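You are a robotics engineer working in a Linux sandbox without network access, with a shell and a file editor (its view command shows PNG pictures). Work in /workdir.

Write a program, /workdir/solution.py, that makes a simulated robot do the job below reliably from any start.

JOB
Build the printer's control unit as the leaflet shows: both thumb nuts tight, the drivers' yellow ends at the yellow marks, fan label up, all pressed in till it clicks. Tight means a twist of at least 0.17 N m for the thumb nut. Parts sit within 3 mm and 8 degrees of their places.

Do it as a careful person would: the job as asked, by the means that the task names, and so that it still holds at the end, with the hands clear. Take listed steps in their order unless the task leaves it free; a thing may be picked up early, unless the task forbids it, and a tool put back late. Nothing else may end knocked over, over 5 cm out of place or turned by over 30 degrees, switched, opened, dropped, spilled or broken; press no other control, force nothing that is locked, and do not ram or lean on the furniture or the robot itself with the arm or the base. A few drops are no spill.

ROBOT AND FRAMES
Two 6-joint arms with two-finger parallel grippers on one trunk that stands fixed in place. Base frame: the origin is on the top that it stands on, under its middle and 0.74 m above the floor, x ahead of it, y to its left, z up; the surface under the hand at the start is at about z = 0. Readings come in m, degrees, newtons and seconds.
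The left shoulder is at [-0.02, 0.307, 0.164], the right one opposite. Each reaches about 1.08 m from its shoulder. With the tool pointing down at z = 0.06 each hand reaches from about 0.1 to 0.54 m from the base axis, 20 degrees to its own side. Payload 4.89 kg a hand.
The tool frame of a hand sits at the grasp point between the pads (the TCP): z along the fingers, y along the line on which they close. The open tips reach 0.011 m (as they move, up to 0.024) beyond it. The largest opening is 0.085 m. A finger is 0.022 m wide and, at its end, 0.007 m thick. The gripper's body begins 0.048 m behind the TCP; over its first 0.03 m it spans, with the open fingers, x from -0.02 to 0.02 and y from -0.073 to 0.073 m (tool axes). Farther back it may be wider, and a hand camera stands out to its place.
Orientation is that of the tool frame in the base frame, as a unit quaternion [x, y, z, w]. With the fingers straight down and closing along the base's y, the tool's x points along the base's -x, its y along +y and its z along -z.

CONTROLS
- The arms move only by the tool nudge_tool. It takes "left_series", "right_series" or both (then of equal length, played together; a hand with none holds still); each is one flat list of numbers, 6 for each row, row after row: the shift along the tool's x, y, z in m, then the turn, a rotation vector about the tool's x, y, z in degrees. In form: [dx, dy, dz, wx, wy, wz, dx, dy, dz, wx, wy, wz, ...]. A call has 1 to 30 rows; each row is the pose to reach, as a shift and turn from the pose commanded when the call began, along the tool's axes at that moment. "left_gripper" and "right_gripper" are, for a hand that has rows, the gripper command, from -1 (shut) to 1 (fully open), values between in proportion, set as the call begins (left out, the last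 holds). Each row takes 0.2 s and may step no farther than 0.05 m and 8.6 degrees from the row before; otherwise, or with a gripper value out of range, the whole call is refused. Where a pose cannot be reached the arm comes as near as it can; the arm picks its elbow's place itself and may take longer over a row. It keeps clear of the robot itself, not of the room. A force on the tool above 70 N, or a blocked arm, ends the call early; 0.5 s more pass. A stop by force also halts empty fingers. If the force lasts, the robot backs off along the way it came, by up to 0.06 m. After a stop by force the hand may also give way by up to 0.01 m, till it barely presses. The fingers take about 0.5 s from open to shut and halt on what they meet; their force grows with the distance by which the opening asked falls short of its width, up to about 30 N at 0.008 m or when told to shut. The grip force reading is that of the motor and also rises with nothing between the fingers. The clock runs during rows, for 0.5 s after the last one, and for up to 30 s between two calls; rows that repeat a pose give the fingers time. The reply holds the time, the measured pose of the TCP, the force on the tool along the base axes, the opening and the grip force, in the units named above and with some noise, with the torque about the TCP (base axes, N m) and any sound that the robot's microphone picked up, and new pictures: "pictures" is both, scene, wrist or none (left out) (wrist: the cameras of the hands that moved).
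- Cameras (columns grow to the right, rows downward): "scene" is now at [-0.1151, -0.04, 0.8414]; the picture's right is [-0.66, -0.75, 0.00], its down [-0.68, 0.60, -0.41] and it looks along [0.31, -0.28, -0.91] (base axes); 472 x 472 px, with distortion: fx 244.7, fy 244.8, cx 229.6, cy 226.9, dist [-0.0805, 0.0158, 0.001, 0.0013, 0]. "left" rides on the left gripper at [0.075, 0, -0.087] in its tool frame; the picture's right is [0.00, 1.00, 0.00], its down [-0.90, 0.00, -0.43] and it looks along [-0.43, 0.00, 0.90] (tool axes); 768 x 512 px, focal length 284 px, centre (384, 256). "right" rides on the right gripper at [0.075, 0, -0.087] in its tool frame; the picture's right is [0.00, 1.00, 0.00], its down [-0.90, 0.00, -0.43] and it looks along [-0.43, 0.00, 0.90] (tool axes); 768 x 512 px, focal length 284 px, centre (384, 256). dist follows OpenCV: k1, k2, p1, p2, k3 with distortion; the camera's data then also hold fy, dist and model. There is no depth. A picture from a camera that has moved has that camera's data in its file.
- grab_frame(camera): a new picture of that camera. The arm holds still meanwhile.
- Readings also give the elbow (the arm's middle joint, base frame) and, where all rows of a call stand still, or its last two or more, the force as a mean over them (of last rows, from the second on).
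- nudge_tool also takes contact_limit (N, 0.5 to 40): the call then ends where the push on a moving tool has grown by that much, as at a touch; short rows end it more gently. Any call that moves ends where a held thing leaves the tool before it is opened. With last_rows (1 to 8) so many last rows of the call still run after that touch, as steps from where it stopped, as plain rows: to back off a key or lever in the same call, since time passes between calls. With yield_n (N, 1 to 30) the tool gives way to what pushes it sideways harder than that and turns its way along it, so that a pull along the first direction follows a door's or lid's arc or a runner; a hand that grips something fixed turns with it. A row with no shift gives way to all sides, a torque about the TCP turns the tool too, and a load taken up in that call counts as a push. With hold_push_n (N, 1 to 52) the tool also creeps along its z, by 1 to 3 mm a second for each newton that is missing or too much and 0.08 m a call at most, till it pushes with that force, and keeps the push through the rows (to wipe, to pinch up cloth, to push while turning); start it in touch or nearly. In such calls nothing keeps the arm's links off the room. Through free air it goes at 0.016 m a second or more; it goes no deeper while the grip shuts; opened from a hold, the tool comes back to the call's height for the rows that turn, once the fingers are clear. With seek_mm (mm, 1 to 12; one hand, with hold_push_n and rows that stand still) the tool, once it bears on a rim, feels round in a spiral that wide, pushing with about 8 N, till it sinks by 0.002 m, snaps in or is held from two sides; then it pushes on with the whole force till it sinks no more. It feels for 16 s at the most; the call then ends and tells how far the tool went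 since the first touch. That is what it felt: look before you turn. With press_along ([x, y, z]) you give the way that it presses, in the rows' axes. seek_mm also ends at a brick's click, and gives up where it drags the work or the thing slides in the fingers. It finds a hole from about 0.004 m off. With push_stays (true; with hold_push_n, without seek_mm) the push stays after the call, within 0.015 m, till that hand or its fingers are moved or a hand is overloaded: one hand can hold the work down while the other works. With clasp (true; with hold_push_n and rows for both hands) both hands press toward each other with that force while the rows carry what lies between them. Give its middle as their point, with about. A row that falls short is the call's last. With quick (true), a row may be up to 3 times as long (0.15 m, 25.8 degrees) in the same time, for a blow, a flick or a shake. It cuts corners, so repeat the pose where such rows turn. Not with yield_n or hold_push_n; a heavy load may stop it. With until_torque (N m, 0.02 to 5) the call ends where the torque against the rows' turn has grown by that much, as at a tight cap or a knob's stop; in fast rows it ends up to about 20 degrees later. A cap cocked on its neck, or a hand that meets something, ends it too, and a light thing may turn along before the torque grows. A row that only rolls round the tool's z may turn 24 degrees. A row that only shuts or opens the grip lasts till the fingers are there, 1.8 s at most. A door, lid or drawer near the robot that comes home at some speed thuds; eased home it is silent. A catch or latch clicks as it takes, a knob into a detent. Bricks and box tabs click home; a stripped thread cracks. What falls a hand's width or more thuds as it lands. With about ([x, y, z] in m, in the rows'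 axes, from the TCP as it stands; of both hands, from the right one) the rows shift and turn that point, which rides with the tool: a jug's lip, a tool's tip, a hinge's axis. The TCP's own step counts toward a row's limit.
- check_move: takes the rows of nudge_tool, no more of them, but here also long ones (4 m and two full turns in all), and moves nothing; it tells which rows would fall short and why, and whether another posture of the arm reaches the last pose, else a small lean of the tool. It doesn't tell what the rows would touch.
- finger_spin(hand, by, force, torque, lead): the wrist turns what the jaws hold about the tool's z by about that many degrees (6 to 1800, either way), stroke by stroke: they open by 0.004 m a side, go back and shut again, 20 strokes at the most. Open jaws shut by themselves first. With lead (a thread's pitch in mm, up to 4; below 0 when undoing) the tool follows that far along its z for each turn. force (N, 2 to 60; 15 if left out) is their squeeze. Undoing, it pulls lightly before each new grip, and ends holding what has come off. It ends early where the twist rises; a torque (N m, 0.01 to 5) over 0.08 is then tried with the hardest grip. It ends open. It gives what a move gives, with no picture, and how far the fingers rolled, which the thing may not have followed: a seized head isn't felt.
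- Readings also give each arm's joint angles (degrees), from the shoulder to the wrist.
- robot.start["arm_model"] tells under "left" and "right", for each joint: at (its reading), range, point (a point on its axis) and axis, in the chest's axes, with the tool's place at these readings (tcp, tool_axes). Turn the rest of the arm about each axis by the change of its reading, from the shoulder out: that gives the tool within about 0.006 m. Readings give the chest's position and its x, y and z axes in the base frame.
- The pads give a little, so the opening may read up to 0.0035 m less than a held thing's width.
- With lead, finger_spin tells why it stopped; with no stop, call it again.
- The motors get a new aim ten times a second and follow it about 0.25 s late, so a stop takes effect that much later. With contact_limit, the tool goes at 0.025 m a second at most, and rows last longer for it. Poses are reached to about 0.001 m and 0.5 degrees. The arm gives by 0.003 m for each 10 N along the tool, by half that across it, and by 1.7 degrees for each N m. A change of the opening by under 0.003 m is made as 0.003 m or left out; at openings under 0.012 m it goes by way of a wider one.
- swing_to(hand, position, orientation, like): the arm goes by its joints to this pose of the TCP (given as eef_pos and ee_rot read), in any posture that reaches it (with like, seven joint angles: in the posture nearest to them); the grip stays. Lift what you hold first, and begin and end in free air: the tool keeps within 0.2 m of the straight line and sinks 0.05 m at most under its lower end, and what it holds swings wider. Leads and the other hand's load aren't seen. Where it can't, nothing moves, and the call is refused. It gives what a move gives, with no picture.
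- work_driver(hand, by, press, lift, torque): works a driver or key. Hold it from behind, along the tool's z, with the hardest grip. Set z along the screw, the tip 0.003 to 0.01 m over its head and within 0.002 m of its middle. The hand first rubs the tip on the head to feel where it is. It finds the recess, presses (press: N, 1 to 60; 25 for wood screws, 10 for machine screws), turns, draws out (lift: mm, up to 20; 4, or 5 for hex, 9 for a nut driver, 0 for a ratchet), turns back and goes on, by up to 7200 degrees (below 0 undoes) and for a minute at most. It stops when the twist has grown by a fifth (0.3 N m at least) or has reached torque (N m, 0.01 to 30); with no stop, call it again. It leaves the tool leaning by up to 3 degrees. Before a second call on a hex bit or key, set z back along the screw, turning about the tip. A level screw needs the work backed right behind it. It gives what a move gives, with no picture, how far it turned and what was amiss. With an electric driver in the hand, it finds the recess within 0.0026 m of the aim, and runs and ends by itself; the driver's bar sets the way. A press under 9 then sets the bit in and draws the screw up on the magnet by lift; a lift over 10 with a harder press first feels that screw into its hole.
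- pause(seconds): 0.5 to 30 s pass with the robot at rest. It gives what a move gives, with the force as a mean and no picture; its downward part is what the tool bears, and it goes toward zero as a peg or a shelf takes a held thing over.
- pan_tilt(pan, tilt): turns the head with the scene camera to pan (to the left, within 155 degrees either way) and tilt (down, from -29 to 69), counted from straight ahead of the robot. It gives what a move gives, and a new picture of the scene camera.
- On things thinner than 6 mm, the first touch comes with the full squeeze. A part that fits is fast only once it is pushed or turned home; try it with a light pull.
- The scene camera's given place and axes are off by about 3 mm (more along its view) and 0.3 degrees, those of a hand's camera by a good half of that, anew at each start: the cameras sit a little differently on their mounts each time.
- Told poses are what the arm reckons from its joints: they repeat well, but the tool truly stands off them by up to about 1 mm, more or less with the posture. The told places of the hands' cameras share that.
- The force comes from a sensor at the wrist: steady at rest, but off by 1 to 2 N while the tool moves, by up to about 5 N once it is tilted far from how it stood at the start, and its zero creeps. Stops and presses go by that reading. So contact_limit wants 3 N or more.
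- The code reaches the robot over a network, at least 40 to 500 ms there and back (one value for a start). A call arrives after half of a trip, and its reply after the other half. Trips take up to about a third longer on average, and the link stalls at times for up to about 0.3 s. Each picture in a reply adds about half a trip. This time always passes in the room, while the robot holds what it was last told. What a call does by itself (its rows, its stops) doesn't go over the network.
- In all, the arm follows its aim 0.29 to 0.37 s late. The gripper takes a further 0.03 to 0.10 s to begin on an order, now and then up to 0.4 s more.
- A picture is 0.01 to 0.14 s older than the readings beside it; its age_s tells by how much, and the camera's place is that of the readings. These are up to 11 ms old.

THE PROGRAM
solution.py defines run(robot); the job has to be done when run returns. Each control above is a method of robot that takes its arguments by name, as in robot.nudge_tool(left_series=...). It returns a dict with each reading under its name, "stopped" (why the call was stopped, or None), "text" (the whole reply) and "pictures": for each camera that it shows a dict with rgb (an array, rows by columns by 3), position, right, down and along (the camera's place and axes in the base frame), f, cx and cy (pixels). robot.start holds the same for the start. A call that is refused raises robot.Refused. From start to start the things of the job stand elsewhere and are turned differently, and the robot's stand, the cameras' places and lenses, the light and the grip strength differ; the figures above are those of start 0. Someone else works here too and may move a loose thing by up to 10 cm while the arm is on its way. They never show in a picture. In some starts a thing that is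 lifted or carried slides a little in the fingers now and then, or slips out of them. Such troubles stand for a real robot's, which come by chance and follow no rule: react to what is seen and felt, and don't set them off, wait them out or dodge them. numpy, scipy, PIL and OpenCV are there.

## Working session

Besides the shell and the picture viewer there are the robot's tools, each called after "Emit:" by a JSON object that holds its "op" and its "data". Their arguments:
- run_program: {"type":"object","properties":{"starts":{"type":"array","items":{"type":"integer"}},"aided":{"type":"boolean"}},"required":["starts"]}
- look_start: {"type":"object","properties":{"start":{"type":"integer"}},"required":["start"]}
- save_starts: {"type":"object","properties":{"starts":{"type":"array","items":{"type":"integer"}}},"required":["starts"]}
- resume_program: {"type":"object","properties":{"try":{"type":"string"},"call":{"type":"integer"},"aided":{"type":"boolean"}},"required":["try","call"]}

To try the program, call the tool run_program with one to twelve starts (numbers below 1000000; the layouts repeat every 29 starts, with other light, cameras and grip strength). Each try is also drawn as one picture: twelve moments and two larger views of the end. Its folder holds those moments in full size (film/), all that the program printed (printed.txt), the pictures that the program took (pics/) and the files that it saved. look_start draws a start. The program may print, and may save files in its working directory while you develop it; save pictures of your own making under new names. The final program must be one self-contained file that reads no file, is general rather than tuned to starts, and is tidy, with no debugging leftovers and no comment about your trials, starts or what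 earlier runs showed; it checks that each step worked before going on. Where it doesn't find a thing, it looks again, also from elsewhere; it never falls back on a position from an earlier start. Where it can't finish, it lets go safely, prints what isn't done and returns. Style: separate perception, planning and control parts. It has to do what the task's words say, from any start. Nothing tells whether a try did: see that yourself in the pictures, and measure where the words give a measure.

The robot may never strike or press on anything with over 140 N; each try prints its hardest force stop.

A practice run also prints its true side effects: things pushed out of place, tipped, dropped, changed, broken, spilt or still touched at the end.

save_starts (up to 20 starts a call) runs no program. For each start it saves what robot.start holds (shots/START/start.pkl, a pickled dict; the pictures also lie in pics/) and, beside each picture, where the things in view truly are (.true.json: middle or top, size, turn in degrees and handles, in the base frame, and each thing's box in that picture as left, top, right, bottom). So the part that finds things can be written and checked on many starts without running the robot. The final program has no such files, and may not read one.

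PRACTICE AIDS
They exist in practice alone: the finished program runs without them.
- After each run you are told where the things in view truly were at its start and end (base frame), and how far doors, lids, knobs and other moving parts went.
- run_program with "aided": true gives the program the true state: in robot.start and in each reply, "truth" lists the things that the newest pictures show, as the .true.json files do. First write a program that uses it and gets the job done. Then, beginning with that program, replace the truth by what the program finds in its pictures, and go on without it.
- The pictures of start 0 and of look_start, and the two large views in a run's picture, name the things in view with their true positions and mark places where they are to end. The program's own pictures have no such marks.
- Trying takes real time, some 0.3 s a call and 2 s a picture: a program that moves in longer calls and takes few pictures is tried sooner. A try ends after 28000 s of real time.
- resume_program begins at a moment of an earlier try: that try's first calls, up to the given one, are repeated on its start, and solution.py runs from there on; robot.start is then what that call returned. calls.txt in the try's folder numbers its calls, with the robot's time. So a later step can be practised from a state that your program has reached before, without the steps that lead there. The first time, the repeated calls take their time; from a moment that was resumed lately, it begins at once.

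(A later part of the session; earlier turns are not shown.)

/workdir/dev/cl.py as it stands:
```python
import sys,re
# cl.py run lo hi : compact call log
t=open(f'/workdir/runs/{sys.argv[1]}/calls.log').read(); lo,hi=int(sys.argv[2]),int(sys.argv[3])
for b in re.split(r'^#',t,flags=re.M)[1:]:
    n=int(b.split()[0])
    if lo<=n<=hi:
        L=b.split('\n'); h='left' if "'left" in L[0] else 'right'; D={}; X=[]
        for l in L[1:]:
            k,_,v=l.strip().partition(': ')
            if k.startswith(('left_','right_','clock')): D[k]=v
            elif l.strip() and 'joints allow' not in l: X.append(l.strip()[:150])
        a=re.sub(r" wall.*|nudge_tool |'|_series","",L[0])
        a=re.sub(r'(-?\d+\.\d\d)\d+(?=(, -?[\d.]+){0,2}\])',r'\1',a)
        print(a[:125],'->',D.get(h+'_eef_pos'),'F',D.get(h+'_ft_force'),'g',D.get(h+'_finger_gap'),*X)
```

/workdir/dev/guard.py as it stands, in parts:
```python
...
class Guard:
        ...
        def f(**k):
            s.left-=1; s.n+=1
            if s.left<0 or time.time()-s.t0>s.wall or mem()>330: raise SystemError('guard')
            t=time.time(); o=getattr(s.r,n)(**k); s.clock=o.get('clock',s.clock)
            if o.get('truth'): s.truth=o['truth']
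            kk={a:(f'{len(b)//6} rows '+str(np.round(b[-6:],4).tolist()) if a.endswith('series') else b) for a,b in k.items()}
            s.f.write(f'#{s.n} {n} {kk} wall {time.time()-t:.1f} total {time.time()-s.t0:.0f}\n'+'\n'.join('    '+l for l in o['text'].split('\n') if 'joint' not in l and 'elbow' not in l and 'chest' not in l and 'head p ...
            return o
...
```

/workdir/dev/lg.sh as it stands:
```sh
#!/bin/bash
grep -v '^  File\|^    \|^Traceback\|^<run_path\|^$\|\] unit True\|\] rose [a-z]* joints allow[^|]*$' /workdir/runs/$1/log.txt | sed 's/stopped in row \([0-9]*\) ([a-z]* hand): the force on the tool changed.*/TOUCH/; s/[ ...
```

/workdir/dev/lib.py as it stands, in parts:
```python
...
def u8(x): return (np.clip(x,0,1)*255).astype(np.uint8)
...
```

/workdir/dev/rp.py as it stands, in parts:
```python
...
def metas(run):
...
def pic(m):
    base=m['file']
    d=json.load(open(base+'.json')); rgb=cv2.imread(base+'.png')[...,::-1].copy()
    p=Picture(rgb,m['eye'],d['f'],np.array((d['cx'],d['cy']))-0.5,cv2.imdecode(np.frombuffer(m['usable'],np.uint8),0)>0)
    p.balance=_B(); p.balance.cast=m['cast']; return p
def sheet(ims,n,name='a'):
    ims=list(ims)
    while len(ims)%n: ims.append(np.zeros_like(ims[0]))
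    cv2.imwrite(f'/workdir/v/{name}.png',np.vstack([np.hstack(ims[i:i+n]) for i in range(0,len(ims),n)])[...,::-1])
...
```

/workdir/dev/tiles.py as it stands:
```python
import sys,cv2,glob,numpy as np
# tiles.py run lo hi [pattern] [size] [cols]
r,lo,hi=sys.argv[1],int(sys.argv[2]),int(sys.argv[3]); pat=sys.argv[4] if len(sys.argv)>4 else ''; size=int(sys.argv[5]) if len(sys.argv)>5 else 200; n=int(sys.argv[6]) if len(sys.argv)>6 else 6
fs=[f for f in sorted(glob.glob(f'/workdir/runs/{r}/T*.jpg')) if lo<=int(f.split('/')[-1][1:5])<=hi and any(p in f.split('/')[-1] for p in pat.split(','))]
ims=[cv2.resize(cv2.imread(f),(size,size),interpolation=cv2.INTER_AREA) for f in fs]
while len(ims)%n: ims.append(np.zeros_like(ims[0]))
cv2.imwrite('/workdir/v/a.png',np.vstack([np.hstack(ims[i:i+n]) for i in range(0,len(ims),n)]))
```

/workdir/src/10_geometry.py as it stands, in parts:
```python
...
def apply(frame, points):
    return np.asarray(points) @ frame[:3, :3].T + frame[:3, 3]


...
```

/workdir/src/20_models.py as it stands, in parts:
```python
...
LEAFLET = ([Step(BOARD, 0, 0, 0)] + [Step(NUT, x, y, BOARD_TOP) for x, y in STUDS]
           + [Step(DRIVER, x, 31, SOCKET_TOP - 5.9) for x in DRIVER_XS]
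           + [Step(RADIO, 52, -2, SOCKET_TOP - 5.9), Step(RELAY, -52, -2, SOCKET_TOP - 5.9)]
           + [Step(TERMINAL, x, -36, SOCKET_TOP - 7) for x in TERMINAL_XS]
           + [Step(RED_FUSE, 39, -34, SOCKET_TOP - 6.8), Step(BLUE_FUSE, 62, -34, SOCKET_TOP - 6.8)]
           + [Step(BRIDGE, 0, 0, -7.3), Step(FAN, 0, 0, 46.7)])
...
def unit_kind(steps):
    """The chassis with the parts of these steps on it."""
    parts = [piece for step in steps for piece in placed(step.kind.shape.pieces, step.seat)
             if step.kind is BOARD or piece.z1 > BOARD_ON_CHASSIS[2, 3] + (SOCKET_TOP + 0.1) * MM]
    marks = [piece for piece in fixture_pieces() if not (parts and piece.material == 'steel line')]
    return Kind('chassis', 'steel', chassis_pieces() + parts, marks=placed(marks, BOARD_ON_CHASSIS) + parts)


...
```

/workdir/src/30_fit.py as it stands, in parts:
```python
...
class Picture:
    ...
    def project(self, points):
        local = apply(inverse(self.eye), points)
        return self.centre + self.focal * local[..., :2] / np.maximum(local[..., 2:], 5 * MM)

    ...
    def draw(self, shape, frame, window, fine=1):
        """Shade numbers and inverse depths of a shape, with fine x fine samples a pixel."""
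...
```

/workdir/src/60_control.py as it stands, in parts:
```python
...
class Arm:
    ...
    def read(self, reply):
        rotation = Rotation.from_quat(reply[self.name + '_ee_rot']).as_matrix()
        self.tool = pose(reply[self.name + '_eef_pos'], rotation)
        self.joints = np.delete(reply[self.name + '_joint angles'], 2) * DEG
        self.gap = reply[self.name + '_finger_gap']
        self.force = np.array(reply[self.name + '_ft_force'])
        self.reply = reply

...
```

```bash
cd /workdir; dev/lg.sh 023_start149 190 | sed -n '/===== red fuse/,$p' | head -70; python dev/tiles.py 023_start149 100 400 hand,unit 260 6
```

```text
[167 459s] ===== red fuse wall 530 cpu 63 mem 157
[168 462s] examine red fu L0.70 A0.74 B1.00 OK [0.4705 -0.2451 0.0025] [1. 0. 0.] [-0. -0.4 1.6] [-0.3 0. -0.] [('blade fuse', [0.5, -0.9, 0.5], 90)]
[168 462s] plan red fuse left final lean 48 42 w 18.8 area 25 [0.4035 -0.1381] 0.2s
[170 468s] see red fu L0.96 A-0.13 B1.00 NO [0.4701 -0.2457 0.0025] [1. 0. 0.] [0. -0.5 -0.6] [0.2 0. 0.] [('blade fuse', [0.9, -0.3, 0.5], 90)]
[171 470s] examine red fu L0.83 A0.73 B1.00 OK [0.4706 -0.2464 0.0025] [1. 0. 0.] [0. -0.2 -1.4] [-0.4 -0. -0.] [('blade fuse', [0.4, 0.4, 0.5], 90)]
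[175 479s] picked 0.0187
[177 484s] inhand red fuse 0.9 [-0.3 -0.1 -0.1] [-0. 0. -0.]
[177 484s] refit fuse stand True 0.88 [-0.6 1. 3.] [0. 0. 0.2] z 0.0 0.1s
[178 487s] inhand red fuse 0.81 [-0.4 -0. -0.] [-0. 0. 0.]
[180 492s] feed red fuse True short 0.0 calls 1 [-0.4 -0. -1.1] [0.1 0.1 0.2] tool [-0.5 -0. 0.]
[180 492s] let_go red fuse foot z 4.1 F [-1. 0. 6.3]
[182 495s] plan red fuse left final lean 0 0 w 5.0 area 191 [0.245 -0.3222] 0.2s
[184 500s] see red fu L0.87 A0.33 B0.70 OK [0.4023 -0.1389 0.0147] [0. 0. 1.] [-0.2 0.2 0.] [0. 0. -0.3] [('blade fuse', [0.7, -1.1, -0.7], 0)]
[188 507s] picked 0.0051
[189 509s] inhand red fuse 0.83 [0.1 0.1 0.1] [-0. 0. -0.]
[189 509s] refit chassis True 0.59 [0.5 -0.7 0.] [0. 0. -0.3] z 0.0 1.6s
[190 514s] inhand red fuse 0.87 [0.4 -0.4 0.1] [-0. -0. -0.]
[190 514s] refit chassis True 0.56 [0.1 0. 0.] [0. 0. -0.1] z 0.0 1.5s
[216 567s] feel red fuse False rim 6.8 probes 24 moved [0.2 -0.3 1.8] F [-0.1 -0.4 0.]
[216 567s] feed red fuse False short 0.0 calls 25 [-0.2 0.4 8.6] [0.1 -0. -0.] tool [0.4 -0.2 -0.]
[217 567s] inhand red fuse 0.85 [0.4 -0.4 0.1] [-0. -0. -0.]
[217 567s] refit chassis True 0.53 [0.1 0.4 -0.] [0. 0. -0.] z 0.0 1.6s
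[243 620s] feel red fuse False rim 6.9 probes 24 moved [-0.6 0.4 2.2] F [-0.1 0. -0.2]
[243 620s] feed red fuse False short 0.0 calls 25 [0.2 -0.5 9.1] [0.1 -0.1 -0.] tool [-0.5 0.2 -0.]
[243 620s] TROUBLE the red fuse does not go in ['carry_out', 'move_on', 'seat_part', 'insert']
[244 623s] inhand red fuse 0.8 [-0.1 0. 0.1] [-0. 0. 0.]
[246 628s] let_go red fuse foot z 0.2 F [-0.1 0. 0.5]
[262 674s] refit chassis True 0.65 [0.5 -1. 4.5] [0. 0. 0.] z 0.0 0.3s
[262 674s] survey [0.2115 -0.3117 0.] 91 ['fan bridge', 'fuse stand'] 28s
[263 677s] examine red fu L0.92 A0.23 B1.00 OK [0.3035 -0.0825 0.0095] [0. 0. 1.] [-0.4 -1.2 0.] [0. 0. -0.4] [('blade fuse', [-0.5, -0.5, 0.5], 0)]
[263 677s] plan red fuse left final lean 0 0 w 5.0 area 191 [0.4029 -0.1389] 0.3s
[266 690s] see red fu L0.90 A0.08 B1.00 NO [0.3024 -0.0823 0.0095] [0. 0. 1.] [0.2 1.1 0.] [0. 0. -0.6] [('blade fuse', [0.6, -0.7, 0.5], 0)]
[267 692s] examine red fu L0.90 A0.19 B1.00 OK [0.3024 -0.0823 0.0095] [0. 0. 1.] [0.2 1. 0.] [0. 0. 0.2] [('blade fuse', [0.6, -0.7, 0.5], 0)]
[271 700s] picked 0.0051
[272 702s] inhand red fuse 0.79 [-0.1 0.1 0.1] [-0. 0. -0.]
[272 702s] refit fuse stand True 0.82 [0.1 0.4 3.3] [0. 0. -0.3] z -0.0 0.1s
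[273 705s] inhand red fuse 0.72 [0. 0.3 0.] [0. 0. 0.]
[275 710s] feed red fuse True short 0.0 calls 1 [-0.1 -0.5 -0.4] [-0.2 0. -0.1] tool [-0.5 -0.1 0.]
[275 710s] let_go red fuse foot z 4.7 F [0. -0.4 0.7]
[277 713s] plan red fuse left final lean 0 0 w 5.0 area 191 [0.2457 -0.322] 0.3s
[279 717s] see red fu L0.87 A0.30 B0.70 OK [0.4025 -0.1391 0.0147] [0. 0. 1.] [-0.3 -0. 0.] [0. 0. -1.3] [('blade fuse', [0.5, -0.9, -0.7], 0)]
[283 724s] picked 0.0051
[284 726s] inhand red fuse 0.81 [-0.1 -0. 0.] [0. 0. 0.]
[284 726s] refit chassis True 0.58 [0.4 -0. 0.] [0. 0. -0.1] z 0.0 2.5s
[285 732s] inhand red fuse 0.86 [-0. -0.3 0.] [0. 0. 0.]
[285 732s] refit chassis True 0.55 [0.4 0.1 0.] [0. 0. -0.] z -0.0 1.4s
[311 785s] feel red fuse False rim 6.9 probes 24 moved [0.1 0.4 2.] F [-0.1 0.1 0.]
[311 785s] feed red fuse False short 0.0 calls 25 [0. -0.4 8.9] [0.1 0.2 0.1] tool [-0.4 0. -0.]
[312 785s] inhand red fuse 0.85 [0.1 -0.4 0.] [0. 0. 0.]
[312 785s] refit chassis True 0.57 [0. 0.8 0.] [0. 0. -0.1] z 0.0 1.7s
[338 838s] feel red fuse False rim 6.4 probes 24 moved [-0. 0.2 2.] F [-0.4 0.7 0.3]
[338 838s] feed red fuse False short 0.0 calls 25 [-0.3 -0. 8.4] [-0.2 -0.2 0.1] tool [-0.1 -0.2 -0.]
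[338 838s] TROUBLE the red fuse does not go in ['carry_out', 'move_on', 'seat_part', 'insert']
[339 841s] inhand red fuse 0.76 [-0.5 -0.2 0.] [0. 0. 0.]
[341 846s] let_go red fuse foot z 0.3 F [0.2 -0.1 0.6]
[357 893s] refit chassis True 0.71 [0.2 -0.2 1.] [0. 0. -0.1] z -0.0 0.3s
[357 893s] survey [0.2111 -0.3115 -0.] 91 ['fan bridge', 'fuse stand'] 31s
[358 896s] examine red fu L0.62 A0.77 B1.00 OK [0.3034 -0.0772 0.0025] [1. 0. 0.] [0. 0.6 -0.4] [1.3 0. 0.] [('blade fuse', [-0.4, 0.2, 0.5], 90)]
[358 896s] plan red fuse left final lean 48 42 w 18.8 area 25 [0.4019 -0.1383] 0.1s
[361 909s] see red fu L0.96 A0.40 B1.00 OK [0.3022 -0.0766 0.0025] [1. 0. 0.] [0. -1.3 0.6] [-0.4 0. -0.] [('blade fuse', [0.8, -0.4, 0.5], 90)]
[365 917s] picked 0.0187
[367 923s] inhand red fuse 0.79 [-0.1 -0. 0.1] [-0. -0. 0.]
[367 923s] refit fuse stand True 0.31 [6.3 -0.3 -0.8] [0. 0. 0.6] z 0.0 0.2s
[368 927s] inhand red fuse 0.51 [-0.1 -0. -0.] [-0. -0. 0.]
[370 932s] feed red fuse True short 0.0 calls 1 [-0.5 -0.2 -0.9] [-0. 0.1 0.2] tool [-0.2 -0.2 0.]
[370 932s] let_go red fuse foot z 4.3 F [-0.3 -0.1 3.9]
[372 935s] plan red fuse left final lean 0 0 w 5.0 area 191 [0.2453 -0.3219] 0.2s
[375 944s] see red fu L0.52 A0.25 B0.70 NO [0.4032 -0.1343 0.0147] [0. 0. 1.] [-2.4 -0.9 0.] [0. 0. 2.8] [('blade fuse', [-0.2, 0.3, -0.7], 10)]
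[376 945s] examine red fu L0.75 A0.22 B0.70 NO [0.4023 -0.1353 0.0147] [0. 0. 1.] [-3.3 -0.1 0.] [0. 0. -1.] [('blade fuse', [0.7, 1.3, -0.7], 10)]
[377 950s] examine red fu L0.71 A0.29 B0.70 OK [0.4022 -0.1353 0.0147] [0. 0. 1.] [-3.3 0. 0.] [0. 0. -0.5] [('blade fuse', [0.8, 1.3, -0.7], 10)]
```

```bash
cd /workdir; sed -n 95,128p src/20_models.py; sed -n 1,32p src/20_models.py; cat > /tmp/a.py <<'E'
exec(open('/workdir/dev/rp.py').read())
ims=[]
for r,ns in (('023_start149',(189,190,217)),):
    M=metas(r)
    for m in M:
        if m['tag']=='refit' and m['n'] in ns:
            p=pic(m); k=unit_kind([LEAFLET[i] for i in m['steps']]); c=p.project(apply(m['frame']@m['offset'],np.zeros(3))).astype(int)
            w=(c[0]-65,c[1]-65,c[0]+65,c[1]+65); im=cv2.resize(p.rgb[w[1]:w[3],w[0]:w[2]],None,fx=4,fy=4,interpolation=cv2.INTER_CUBIC); im=u8((im/255.)**0.7)
            sh,_=p.draw(k.marks,m['frame'],w,4); e=(sh!=np.roll(sh,1,0))|(sh!=np.roll(sh,1,1)); j=im.copy(); j[e]=(255,0,255); ims+=[(im,j)]
sheet([a for a,b in ims]+[b for a,b in ims],3)
E
python /tmp/a.py; python dev/cl.py 023_start149 190 196
```

```text
def board_pieces():
    def slots(x, y, spacing, length):
        return sum((socket('black', x + side * spacing / 2, y, 5, length, BOARD_TOP, SOCKET_TOP, 0.9)
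                    for side in (-1, 1)), [])

    pieces = block('pcb', 0, 0, 170, 100, 0, BOARD_TOP) + slots(-52, -2, 14, 14.2) + slots(52, -2, 21, 23.2)
    for x, y in STUDS + POSTS:
        pieces += rod('brass', x, y, 5.7, BOARD_TOP, 2.05, 16) + rod('open', x, y, 2.7, BOARD_TOP, 2.1)
    for x in DRIVER_XS:
        pieces += slots(x, 31, 12.7, 23.3) + block('yellow', x, 15.6, 12.3, 5.2, BOARD_TOP, 2.05)
    for x in TERMINAL_XS:
        pieces += socket('green', x, -36, 20, 14, BOARD_TOP, SOCKET_TOP, 1.2)
    for colour, x in (('red', 39), ('blue', 62)):
        pieces += block(colour, x, -34, 17, 29, BOARD_TOP, 2.05)
        pieces += socket('black', x, -34, 6, 19.7, BOARD_TOP, SOCKET_TOP, 0.9)
    pieces += block('steel', 2.5, -3.1, 34, 16, BOARD_TOP, 5)
    for fin in range(8):
        pieces += block('steel', 2.5 + (fin - 3.5) * 4.6, -3.1, 1.8, 16, 5, 27.7)
    return pieces


def fixture_pieces():
    """The studs, posts, bridge sockets and printed outline, in the frame of the seated board."""
    pieces = []
    for x, y in STUDS + POSTS:
        pieces += rod('brass', x, y, 4.8, -9, 0) + rod('steel', x, y, 2.3, 0, 13 if (x, y) in STUDS else 6, 8)
    for side in (-1, 1):
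        pieces += socket('orange', 0, side * 62.5, 47, 10.2, -9, 1, 1.5)
        pieces += block('steel line', 0, side * 49.7, 166, 0.8, -9, -8.95)
        pieces += block('steel line', side * 84.8, 0, 0.8, 96, -9, -8.95)
    return pieces


def chassis_pieces():


# =============================================================================
# The kit: shapes (mm, origin under the middle), handles and places
# =============================================================================

def placed(pieces, frame):
    """The pieces shifted and turned about z by a frame."""
    return [Piece(piece.material, piece.outline @ frame[:2, :2].T + frame[:2, 3],
                  piece.z0 + frame[2, 3], piece.z1 + frame[2, 3]) for piece in pieces]


def pin_headers(spacing, count, top):
    pieces = []
    for x in (-spacing / 2, spacing / 2):
        pieces += block('black', x, 0, 2.5, 2.54 * count, 5.9, top)
        for i in range(count):
            pieces += block('brass', x, (i - (count - 1) / 2) * 2.54, 1, 1, 0, 5.9)
    return pieces


def driver_pieces():
    pieces = (pin_headers(12.7, 8, 8) + block('purple', 0, 0, 15.2, 20.3, 8, 9.6)
              + block('yellow', 0, -7.2, 9.7, 5.3, 9.6, 14.6) + rod('steel', 0, -7.2, 1.3, 14.6, 14.9, 8)
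              + block('navy base', 0, 2.5, 12, 12, 9.6, 12))
    for fin in range(5):
        pieces += block('navy', (fin - 2) * 2.72, 2.5, 1, 12, 12, 23.5)
    return pieces


def relay_pieces():
    return (pin_headers(14, 4, 8.1) + block('white', 0, 0, 19.6, 15.7, 8.1, 24)
190 {left: 8 rows [-0.0007, 0.0002, 0.0307, -0.11, 0.11, 0.35], contact_limit: 8, pictures: wrist} -> [0.2458, -0.3211, 0.0665] F [-0.1, -0.3, -0.2] g 0.0051
191 {left: 3 rows [-0.0002, 0.0002, 0.0057, 0.00, -0.05, 0.03], contact_limit: 8} -> [0.2459, -0.321, 0.0605] F [0.0, 0.4, 0.1] g 0.0051
192 {left: 11 rows [-0.0, -0.0, 0.0128, 0.0, 0.0, 0.0], contact_limit: 4} -> [0.2459, -0.3211, 0.0571] F [-0.1, -0.3, 1.2] g 0.0051 stopped in row 7 (left hand): the force on the tool changed by as much as was asked; the commanded pose now lies on the row's line, as far along as th
193 {left: 6 rows [-0.0, -0.0, 0.0024, 0.0, 0.0, 0.0]} -> [0.2459, -0.3211, 0.0571] F [-0.8, 0.9, 4.5] g 0.0051
194 {left: 6 rows [-0.0007, 0.0, -0.0, 0.0, 0.0, 0.0]} -> [0.2461, -0.3215, 0.0573] F [-1.6, 1.6, 5.6] g 0.0051
195 {left: 6 rows [0.0014, -0.0, 0.0, 0.0, 0.0, 0.0]} -> [0.2456, -0.321, 0.0569] F [0.1, 1.4, 5.1] g 0.0051
196 {left: 6 rows [-0.0007, -0.0007, -0.0, 0.0, 0.0, 0.0]} -> [0.2461, -0.3214, 0.0573] F [-1.0, 1.6, 4.5] g 0.0051
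```

View /workdir/v/a.png

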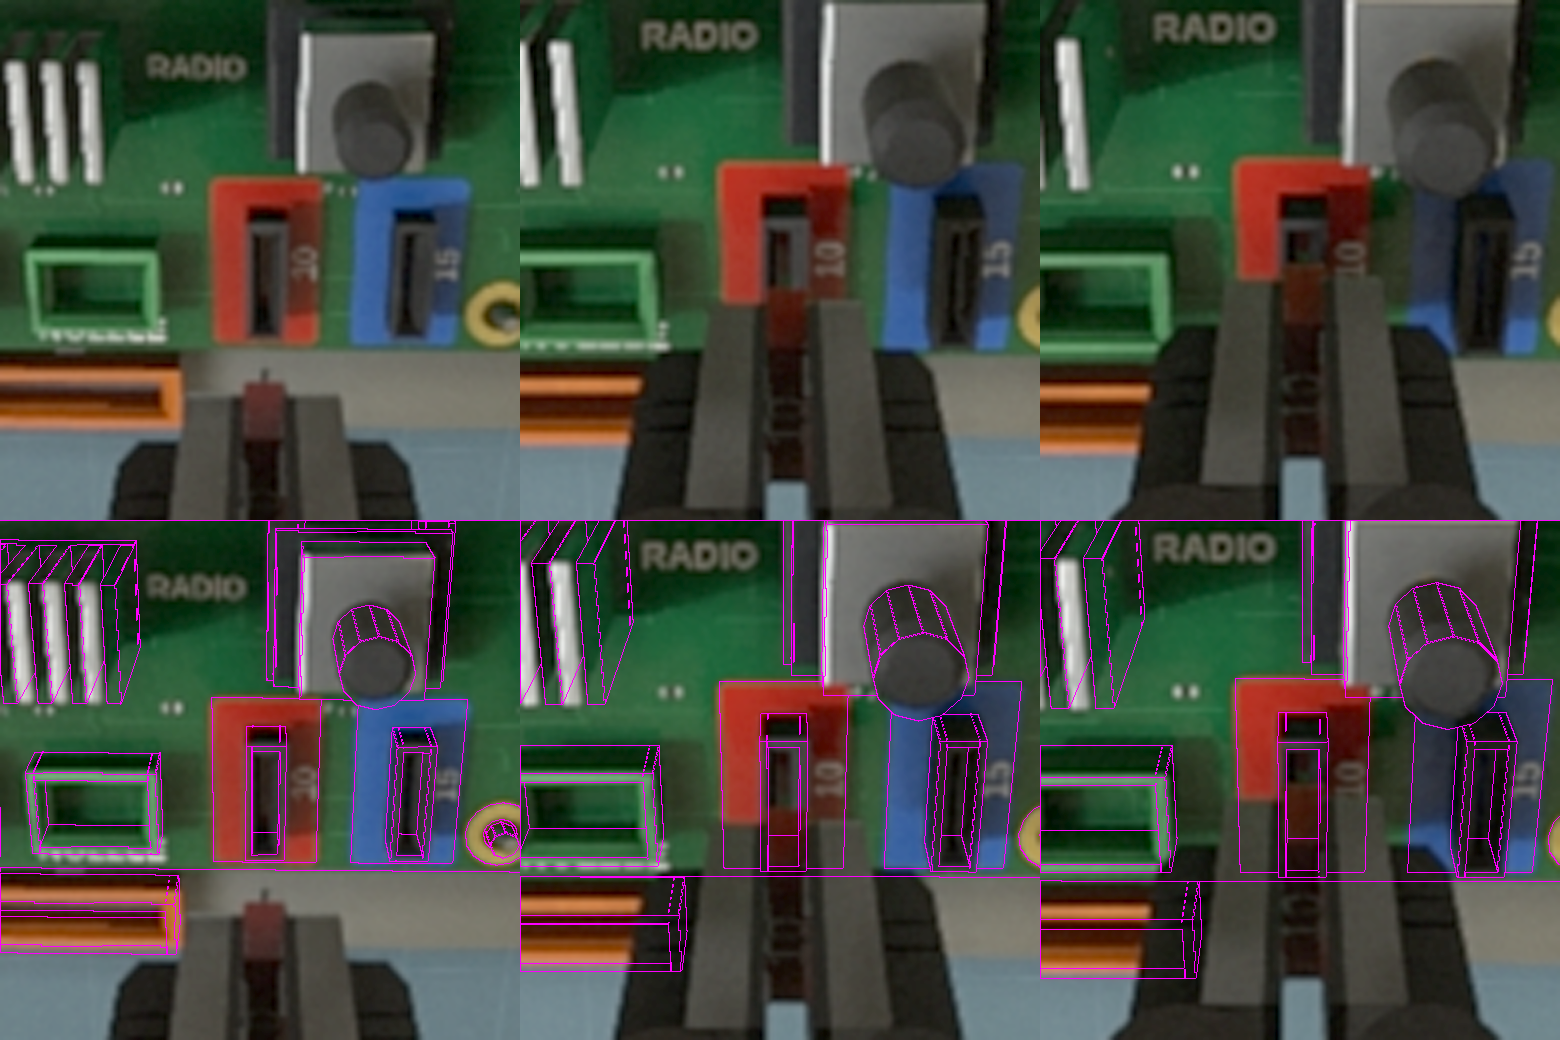

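```bash
cd /workdir; dev/lg.sh 023_start145 200 | sed -n '/===== blue fuse/,$p' | grep -v "refit chassis" | head -50; echo; dev/lg.sh 023_start147 200 | grep -B8 -A3 "no way"; echo;  dev/lg.sh 023_start149 200 | grep -B9 -A1 "not in the fingers"
```

```text
[453 1079s] ===== blue fuse wall 1326 cpu 93 mem 140
[454 1084s] examine blue f L0.71 A0.27 B0.74 OK [0.3505 -0.7442 0.0094] [0. 1. 0.] [4.6 0. -1.2] [0. -13. -0.] [('stepper driver', [-7.5, 1.2, -2.4], 97)]
[454 1084s] plan blue fuse right final lean 55 35 w 5.0 area 72 [0.4016 -0.241] 0.2s
[455 1088s] see blue f L0.59 A0.29 B0.87 NO [0.3441 -0.7439 0.0025] [1. 0. 0.] [-15.7 -6.9 8.2] [60.3 60.3 74.6] [('stepper driver', [-1.1, 0.9, 4.5], 97)]
[456 1090s] examine blue f L0.60 A0.47 B0.72 OK [0.3503 -0.7448 0.0094] [0. 1. 0.] [-1. 0. 0.7] [0. 5.6 0.] [('stepper driver', [-7.3, 1.8, -2.4], 97)]
[456 1090s] REPLAN 0.0851
[456 1090s] plan blue fuse right table lean 0 0 w 5.0 area 210 [0.4682 -0.5368] 0.4s
[458 1097s] see blue f L0.67 A-0.45 B0.72 NO [0.3513 -0.7422 0.0094] [0. 1. 0.] [1.9 0. -2.6] [0. -6.2 -0.] [('stepper driver', [-8.3, -0.8, -2.4], 97)]
[459 1099s] examine blue f L0.73 A0.04 B0.74 NO [0.3496 -0.7507 0.0094] [0. 1. 0.] [-2.9 -0. 24.6] [0. 163.6 0.] [('stepper driver', [-6.6, 7.7, -2.4], 97)]
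[461 1104s] examine blue f L0.63 A0.29 B0.72 NO [0.3506 -0.744 0.0094] [0. 1. 0.] [-0.1 0. -0.9] [0. 1.8 0.] [('stepper driver', [-7.6, 1.0, -2.4], 97)]
[461 1104s] TROUBLE the blue fuse is not where it was ['carry_out', 'move_on', 'pick']
[477 1153s] survey [0.3102 -0.4897 0.] -91 ['fan bridge', 'fuse stand'] 35s
[478 1158s] examine blue f L0.65 A0.21 B0.75 NO [0.3493 -0.7506 0.0094] [0. 1. 0.] [0. -0. 24.7] [0. 161.9 0.] [('stepper driver', [-6.3, 7.6, -2.4], 97)]
[479 1163s] examine blue f L0.68 A0.33 B0.75 OK [0.3504 -0.7443 0.0094] [0. 1. 0.] [5.2 0. -0.2] [0. -9. -0.] [('stepper driver', [-7.4, 1.3, -2.4], 97)]
[479 1163s] plan blue fuse right final lean 55 35 w 5.0 area 72 [0.4026 -0.2411] 0.3s
[481 1171s] see blue f L0.58 A0.30 B0.87 NO [0.3443 -0.7437 0.0025] [1. 0. 0.] [-15.5 -6.9 8.4] [61.4 61.4 74.] [('stepper driver', [-1.3, 0.7, 4.5], 97)]
[482 1173s] examine blue f L0.57 A0.43 B0.72 OK [0.3502 -0.7447 0.0094] [0. 1. 0.] [-1.3 0. 0.5] [-0. 7.5 0.] [('stepper driver', [-7.2, 1.7, -2.4], 97)]
[482 1173s] REPLAN 0.0851
[482 1173s] plan blue fuse right table lean 0 0 w 5.0 area 210 [0.4682 -0.5368] 0.4s
[484 1179s] see blue f L0.69 A-0.46 B0.73 NO [0.3515 -0.7422 0.0094] [0. 1. 0.] [2.3 0. -2.5] [0. -7.3 -0.] [('stepper driver', [-8.5, -0.8, -2.4], 97)]
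[485 1181s] examine blue f L0.70 A0.03 B0.73 NO [0.3502 -0.7439 0.0094] [0. 1. 0.] [-0.3 0. -0.8] [0. 1.4 0.] [('stepper driver', [-7.2, 0.9, -2.4], 97)]
[487 1187s] examine blue f L0.66 A0.26 B0.72 NO [0.3503 -0.7442 0.0094] [0. 1. 0.] [-0.3 0. -0.5] [0. 2.4 0.] [('stepper driver', [-7.3, 1.2, -2.4], 97)]
[487 1187s] TROUBLE the blue fuse is not where it was ['carry_out', 'move_on', 'pick']
[503 1237s] survey [0.3105 -0.4895 0.] -91 ['fan bridge', 'fuse stand'] 39s
[504 1242s] examine blue f L0.92 A0.68 B0.98 OK [0.6277 -0.1397 0.0025] [1. 0. 0.] [0. -1.6 -1.] [0.9 0. 0.] [('blade fuse', [0.3, -0.3, 0.5], 90)]
[504 1242s] plan blue fuse right table ROUGH lean 18 18 w 23.9 area 31 [0.5397 -0.1097] 10.8s
[505 1256s] see blue f L0.85 A0.59 B1.00 OK [0.628 -0.1393 0.0025] [1. 0. 0.] [0. -0.4 -0.4] [-0.6 0. -0.] [('blade fuse', [0.0, -0.7, 0.5], 90)]
[508 1263s] TROUBLE the blue fuse is not in the fingers as it should be ['carry_out', 'move_on', 'pick', 'check']
[508 1263s] result False
[511 1268s] ===== fan bridge wall 1488 cpu 130 mem 151
[511 1268s] plan fan bridge right final lean 0 0 w 52.0 area 264 [0.311 -0.4395] 0.5s
[513 1276s] see fan br L0.43 A0.88 B0.94 OK [0.4639 -0.6697 0.0305] [0. 0. 1.] [1.1 0.2 -0.7] [0. 0. -0.1] [('fan bridge', [0.1, 0.7, 1.5], 0)]
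[517 1286s] picked 0.0521
[518 1290s] inhand fan bridge 0.46 [0.2 -0.1 -0.] [0. 0. -0.]
[519 1295s] inhand fan bridge 0.44 [0.2 -0.1 -0.1] [0. 0. -0.]
[521 1304s] feed fan bridge True short 0.0 calls 1 [-0.2 -0.1 1.] [0.2 0. 0.2] tool [-0.1 -0.2 -0.]
[524 1309s] press [16, 26, 36, 44] calls 2 click True moved [-0.2 -0.1 -1.8] gap 0.0521
[524 1309s] let_go fan bridge foot z 4.9 F [0.6 -0.8 -0.3]
[529 1320s] bear fan bridge right -0.3 gap 0.0344
[533 1327s] press [24, 36, 48] calls 3 click False moved [3. -0.6 0.1] gap 0.0391
[534 1329s] result True
[534 1329s] ===== fan wall 1561 cpu 140 mem 172
[536 1333s] examine fan L0.86 A0.77 B0.99 OK [0.4448 -0.4099 0.0076] [0. 0. 1.] [0.9 1. 0.] [0. 0. -0.1] [('board fan', [0.2, 0.9, 0.4], 0)]
[536 1333s] plan fan right final lean 0 0 w 50.0 area 271 [0.3107 -0.439] 0.3s
[537 1336s] see fan L0.90 A0.63 B1.00 OK [0.4448 -0.4096 0.0076] [0. 0. 1.] [-0.1 0.3 0.] [0. 0. -0.1] [('board fan', [0.2, 0.6, 0.4], 0)]
[541 1344s] picked 0.05
[542 1348s] inhand fan 0.61 [-0. 0. 0.3] [-0. 0. 0.]
[543 1350s] inhand fan 0.66 [-0.1 0. 0.3] [0. 0. -0.]
[545 1357s] feed fan True short 0.0 calls 1 [-0.1 -0.2 1.2] [0.1 0. -0.1] tool [-0.2 -0.1 -0.]
[547 1360s] press [16, 26, 36, 44] calls 1 click True moved [-0.3 -0.1 -1.3] gap 0.05

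[29 91s] feed board True short 0.0 calls 9 [-0.8 -0. 4.4] [-0.1 -0.1 -0.1] tool [2.7 -0. -0.]
[31 93s] press [8] calls 1 click False moved [0.3 0.7 -2.1] gap 0.0161
[31 93s] let_go board foot z 15.4 F [-3.5 -0.1 3.]
[33 97s] result True
[33 97s] ===== radio wall 123 cpu 23 mem 126
[34 101s] examine radio L0.88 A0.53 B0.99 OK [0.3352 -0.3318 0.0097] [0. 0.98 -0.17] [-0. -0.2 -1.1] [0. -1.3 0.2] [('radio module', [0.8, 0.8, -0.7], 100)]
[34 101s] plan radio right table lean 51 49 w 24.0 area 56 [0.29 -0.302] 2.7s
[35 108s] see radio L0.87 A0.46 B0.99 OK [0.3362 -0.3317 0.0097] [0. 0.98 -0.17] [0.4 0.2 1.] [-0. -1. 0.2] [('radio module', [-0.2, 0.7, -0.7], 100)]
[35 108s] TROUBLE no way for the right arm ['move_on', 'pick', 'travel', 'cross']
[50 155s] refit chassis True 0.67 [-0.3 1.1 0.1] [0. 0. 0.1] z 0.0 0.4s
[50 155s] survey [0.3096 -0.5481 0.] -94 ['fan bridge', 'fuse stand'] 43s
[51 159s] examine radio L0.88 A0.64 B0.99 OK [0.3354 -0.3318 0.0097] [0. 0.98 -0.17] [-0.5 0. 0.1] [0. 0.2 -0.] [('radio module', [0.6, 0.8, -0.7], 100)]

[436 1070s] feed red fuse False short 0.0 calls 25 [-0. 0.5 9.4] [-0.2 0.1 -0.3] tool [-0.4 0.1 -0.]
[436 1070s] TROUBLE the red fuse does not go in ['carry_out', 'move_on', 'seat_part', 'insert']
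[436 1070s] result False
[437 1073s] inhand red fuse 0.82 [0.4 -0. 0.2] [0. 0. 0.]
[439 1079s] let_go red fuse foot z 0.9 F [-0.2 0.1 0.5]
[444 1086s] ===== blue fuse wall 1326 cpu 99 mem 171
[445 1089s] examine blue f L0.90 A0.77 B1.00 OK [0.5575 -0.0481 0.0025] [1. 0. 0.] [0. -0. 0.2] [-0.5 -0. -0.] [('blade fuse', [1.5, -0.9, 0.5], 90)]
[445 1089s] plan blue fuse left table ROUGH lean 0 0 w 24.0 area 65 [0.4881 -0.0495] 0.5s
[446 1094s] see blue f L0.81 A0.70 B1.00 OK [0.5583 -0.0482 0.0025] [1. 0. 0.] [0. 0.5 0.5] [-0.7 -0. -0.] [('blade fuse', [0.7, -0.8, 0.5], 90)]
[449 1100s] TROUBLE the blue fuse is not in the fingers as it should be ['carry_out', 'move_on', 'pick', 'check']
[463 1146s] refit chassis True 0.72 [-0.4 -0.6 1.1] [0. 0. 0.1] z 0.0 0.3s
```

```bash
cd /workdir; cat > /tmp/a.py <<'E'
import cv2,glob,numpy as np
def g(r,ns,pat): return [f for f in sorted(glob.glob(f'/workdir/runs/{r}/T*.jpg')) if int(f.split('/')[-1][1:5]) in ns and pat in f]
fs=g('023_start149',(170,184,263,266,267,375,376,377),'see')+g('023_start149',(367,),'unit')+g('023_start149',(368,),'hand')+g('023_start145',range(425,500),'see')
ims=[cv2.resize(cv2.imread(f),(260,260)) for f in fs[:24]]
while len(ims)%6: ims.append(np.zeros_like(ims[0]))
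cv2.imwrite('/workdir/v/a.png',np.vstack([np.hstack(ims[i:i+6]) for i in range(0,len(ims),6)]))
E
python /tmp/a.py
```

```text
(no output)
```

View /workdir/v/a.png

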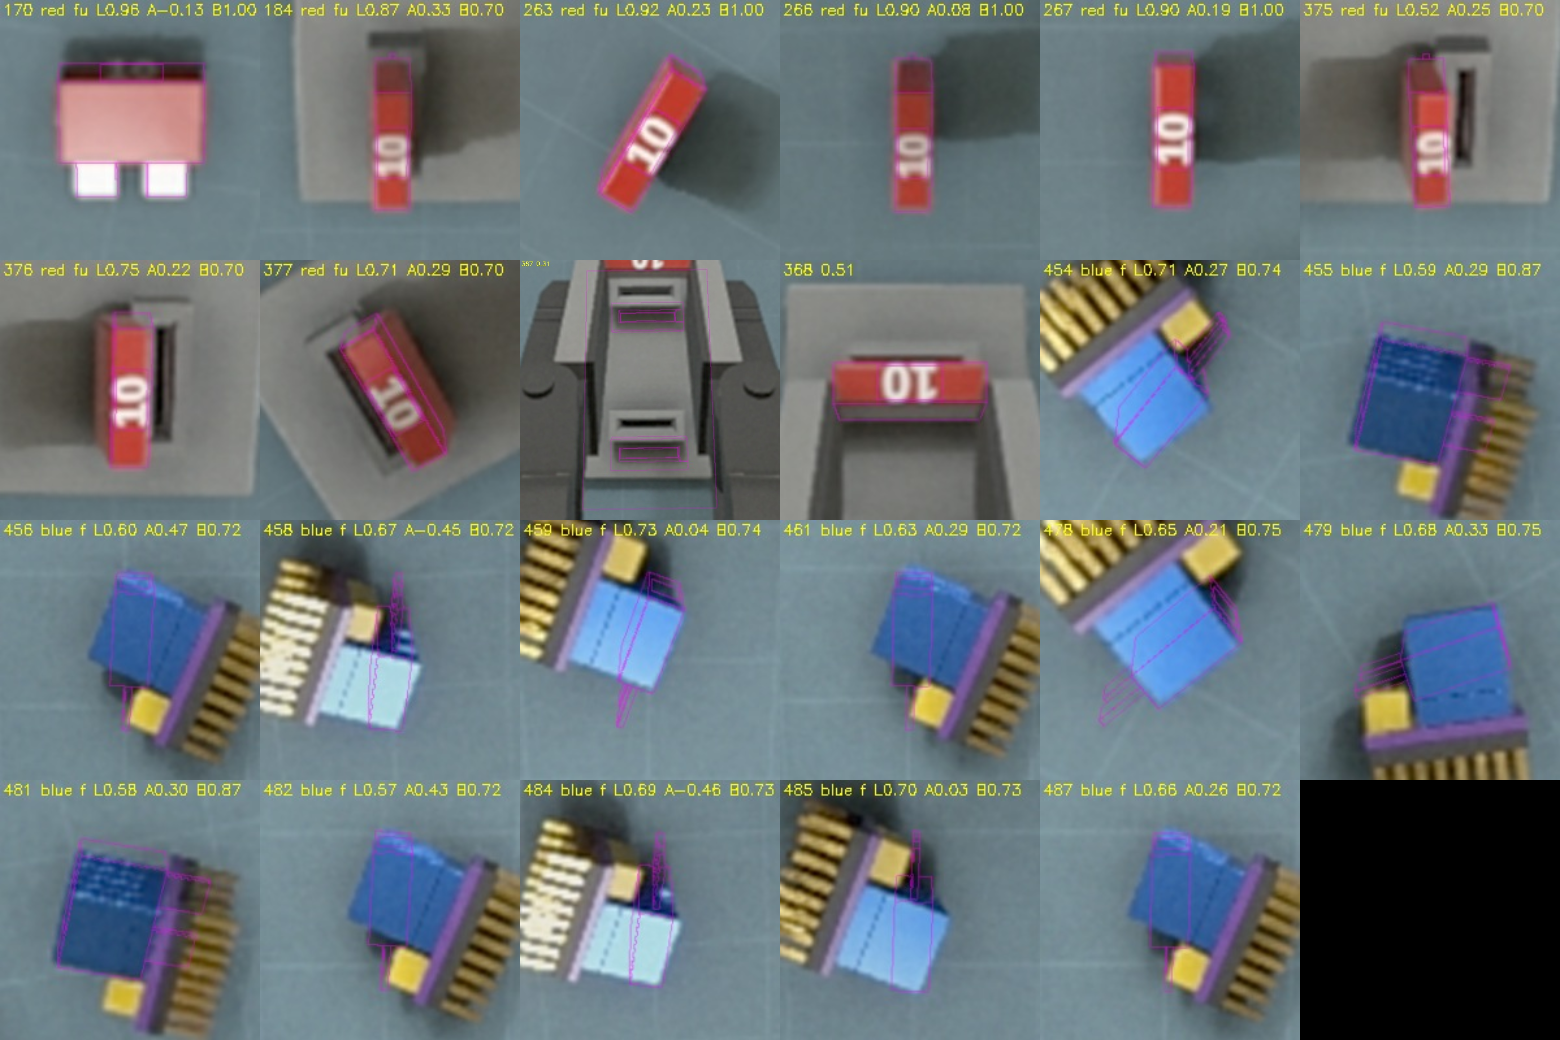

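```bash
cd /workdir; python dev/cl.py 023_start149 446 451 | cut -c1-260; python dev/cl.py 023_start145 505 509| cut -c1-260; python dev/cl.py 023_start145 548 557 | cut -c1-330; grep -n "def gripper_points" -B12 -A28 src/20_models.py; sed -n 172,205p src/20_models.py
```

```text
446 {left: 15 rows [0.0452, -0.0001, -0.016, 0.10, -0.19, -150.11], quick: True, left_gripper: 1.0, pictures: wrist} -> [0.559, -0.0486, 0.0827] F [-0.5, -0.1, 0.0] g 0.085
447 {left: 5 rows [-0.0006, 0.0002, 0.0275, 0.16, -0.04, 0.64], quick: True, left_gripper: -0.2469470686300702} -> [0.5591, -0.049, 0.0553] F [-0.3, 0.0, 0.3] g 0.0324
448 {left: 8 rows [0.0, 0.0004, 0.0301, -0.15, 0.10, 0.08], contact_limit: 8} -> [0.5593, -0.0482, 0.0247] F [-0.4, 0.3, -0.1] g 0.0324
449 {left: 1 rows [0.0, 0.0, 0.0, 0.0, 0.0, 0.0], left_gripper: -1.0} -> [0.5591, -0.0482, 0.025] F [-0.4, -0.1, -0.1] g 0.0
450 {left: 1 rows [0.0, 0.0, 0.0, 0.0, 0.0, 0.0], left_gripper: -0.8823529411764706} -> [0.5592, -0.0481, 0.025] F [-0.3, 0.0, 0.0] g 0.0059
451 {left: 4 rows [0.0, 0.0, -0.03, 0.0, 0.0, 0.0]} -> [0.5597, -0.0483, 0.0551] F [-0.4, 0.2, -0.6] g 0.0059
505 {right: 8 rows [0.0468, 0.0121, -0.0701, 21.95, -6.26, -55.87], quick: True, right_gripper: 1.0, pictures: wrist} -> [0.6127, -0.1315, 0.1511] F [0.1, -0.1, -1.1] g 0.0851
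506 {right: 6 rows [-0.0265, -0.0008, 0.0923, -0.15, 0.11, 0.71], quick: True, right_gripper: -0.24834640953986276} -> [0.6156, -0.133, 0.0551] F [-0.2, 0.0, -0.5] g 0.0315
507 {right: 7 rows [-0.0001, -0.0003, 0.0299, 0.15, -0.04, -0.04], contact_limit: 8} -> [0.6239, -0.137, 0.027] F [0.0, 0.0, -0.9] g 0.0315
508 {right: 1 rows [0.0, 0.0, 0.0, 0.0, 0.0, 0.0], right_gripper: -1.0} -> [0.6238, -0.1366, 0.0304] F [-1.9, -0.1, 7.1] g 0.0
509 {right: 1 rows [0.0, 0.0, 0.0, 0.0, 0.0, 0.0], right_gripper: -0.8823529411764706} -> [0.6237, -0.1366, 0.0305] F [0.0, -0.3, -0.8] g 0.0061
548 {right: 1 rows [0.0, 0.0, 0.0, 0.0, 0.0, 0.0], right_gripper: 0.2941176470588234} -> [0.3059, -0.4386, 0.0846] F [0.4, 0.6, 0.0] g 0.0547
549 {right: 4 rows [0.0, 0.0, -0.0362, 0.0, 0.0, 0.0]} -> [0.3059, -0.4385, 0.1201] F [0.2, 0.3, -0.6] g 0.0547
550 {right: 10 rows [0.0051, 0.0, -0.0019, 0.34, -0.17, -90.12], quick: True, right_gripper: -0.0117647058823529} -> [0.3117, -0.4386, 0.1221] F [0.4, 0.3, -0.4] g 0.042
551 {right: 4 rows [-0.0, -0.0004, 0.0129, -0.16, 0.00, 0.01], contact_limit: 8} -> [0.3104, -0.4387, 0.1096] F [0.0, 0.4, -0.2] g 0.042
552 {right: 14 rows [0.0, -0.0, 0.0161, 0.0, 0.0, 0.0], contact_limit: 4} -> [0.3104, -0.4386, 0.0974] F [0.3, 0.2, 0.5] g 0.042 stopped in row 14 (right hand): the force on the tool changed by as much as was asked; the commanded pose now lies on the row's line, as far along as 
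553 {right: 6 rows [0.0, -0.0, 0.0094, 0.0, 0.0, 0.0]} -> [0.3114, -0.4383, 0.0964] F [-4.0, 4.3, 24.7] g 0.0448
554 {right: 4 rows [0.0003, 0.0009, 0.0057, 0.40, 0.07, -0.08]} -> [0.3125, -0.4387, 0.0956] F [-5.9, 4.6, 39.4] g 0.0467
555 {right: 4 rows [-0.0003, 0.001, 0.0055, 0.73, 0.24, -0.00]} -> [0.3136, -0.4388, 0.0948] F [-8.5, 8.9, 52.1] g 0.0492
556 {right: 5 rows [-0.0001, 0.0009, -0.0179, 0.97, -0.00, 0.16], right_gripper: 0.10588235294117632} -> [0.3137, -0.4388, 0.0957] F [-0.8, 1.4, 3.8] g 0.0481
557 {right: 3 rows [0.0002, -0.0036, -0.022, -2.10, 0.00, -0.04]} -> [0.3117, -0.4384, 0.111] F [-0.1, 0.5, -0.9] g 0.0471 stopped in row 3 (right hand): the held thing left the tool; the commanded pose is now the measured one
316-
317-def housing_points():
318-    """The gripper's housing, the camera on its stalk and the box opposite, in the tool frame."""
319-    pieces = block('box', -44, 0, 28, 28, -121, -87) + block('stalk', 55, 0, 36, 10, -125, -108)
320-    for z in range(-105, -280, -25):
321-        pieces += rod('housing', 0, 0, 38, z - 12, z, 20)
322-    camera = apply(pose((0.08, 0, -0.101), turn(1, -25 * DEG)),
323-                   edge_points(Shape(block('camera', 0, 0, 24, 24, -12, 12)), 9 * MM))
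324-    return np.vstack([edge_points(Shape(pieces), 13 * MM), camera])
325-
326-
327-@functools.cache
328:def gripper_points(gap_mm):
329-    """Points on the fingers, and points on the rest of the gripper, in the tool frame."""
330-    links = linkage_shape(gap_mm * MM).pieces
331-    fingers = [apply(FACE_ON, edge_points(pads_shape(gap_mm * MM), 2.5 * MM)),
332-               apply(SIDEWAYS, edge_points(Shape(links[:2]), 5 * MM))]
333-    return np.vstack(fingers), np.vstack([apply(SIDEWAYS, edge_points(Shape(links[2:]), 8 * MM)), housing_points()])
334-
335-
336-class Chain:
337-    """The kinematics of one arm, with its elbow up and its wrist not flipped."""
338-    UPPER, FORE, DROP, OFFSET, TOOL = 0.425, 0.392, 0.1, 0.134, 0.242
339-
340-    def __init__(self, name, start):
341-        model = start['arm_model'][name]
342-        self.side = 1 if name == 'right' else -1
343-        self.shoulder = np.add(start['chest position'], model['point'][0])
344-        self.limits = np.delete(model['range'], 2, 0) * DEG
345-        self.flange = np.array([[-1, 0, 0], [0, 0, self.side], [0, self.side, 0]])
346-
347-    def _joints_in_plane(self, q):
348-        """The elbow, the forearm's end and the wrist centre as (outward, sideways, up)."""
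349-        pitch = q[1] + q[2] - q[3]
350-        elbow = self.UPPER * np.array([np.sin(q[1]), 0, np.cos(q[1])])
351-        end = elbow + self.FORE * np.array([np.sin(q[1] + q[2]), 0, np.cos(q[1] + q[2])])
352-        return elbow, end, end + (self.DROP * np.cos(pitch), self.side * self.OFFSET, -self.DROP * np.sin(pitch))
353-
354-    def tool(self, q):
355-        plane = turn(2, self.side * q[0])
356-        rotation = plane @ turn(1, q[1] + q[2] - q[3]) @ turn(0, -self.side * q[4]) @ turn(1, q[5]) @ self.flange
Fit = namedtuple('Fit', 'travel catch floor top spread tap')


def fit(travel, catch, floor, top, spread=0, tap=2.4):
    """How a part goes into its place, in mm: how far it sinks in all, under what height it is surely
    in, how high above its foot the fingers stay, how high and far apart they can press on it, and
    how far under the rim the springy arm must aim to get it started."""
    return Fit(*np.multiply((travel, catch, floor, top, spread, tap), MM))


class Kind:
    """A kind of part; it looks the same in `symmetry` turns about its z."""

    def __init__(self, name, colour, pieces, grips=(), symmetry=1, fit=None, lying=(), marks=None):
        self.name, self.colour, self.shape, self.handles, self.fit = name, colour, Shape(pieces), grips, fit
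        self.marks = Shape(marks) if marks else self.shape
        size = self.shape.high - self.shape.low
        self.is_large, self.is_squat = self.shape.radius > 40 * MM, size[2] < 0.8 * min(size[:2])
        self.twins = [flat_pose(0, 0, 0, 2 * np.pi * i / symmetry) for i in range(symmetry)]
        self.rests = []
        for rest in resting_poses(self.shape, lying):
            if all((rest @ twin)[2, :3] @ other[2, :3] < 0.95 for twin in self.twins for other in self.rests):
                self.rests.append(rest)
        if self.is_large and self.is_squat:
            del self.rests[1:]
        self.firm_rests = [rest for rest in self.rests if stands_firmly(self.shape, rest)]

    def rest_of(self, frame):
        """The resting pose that is most like a pose on the table."""
        return max((rest @ twin for rest in self.rests for twin in self.twins),
                   key=lambda rest: round(rest[2, :3] @ frame[2, :3], 3))

    def nearest_twin(self, frame, other):
        return min((frame @ twin for twin in self.twins), key=lambda twin: angle_between(twin, other))
```

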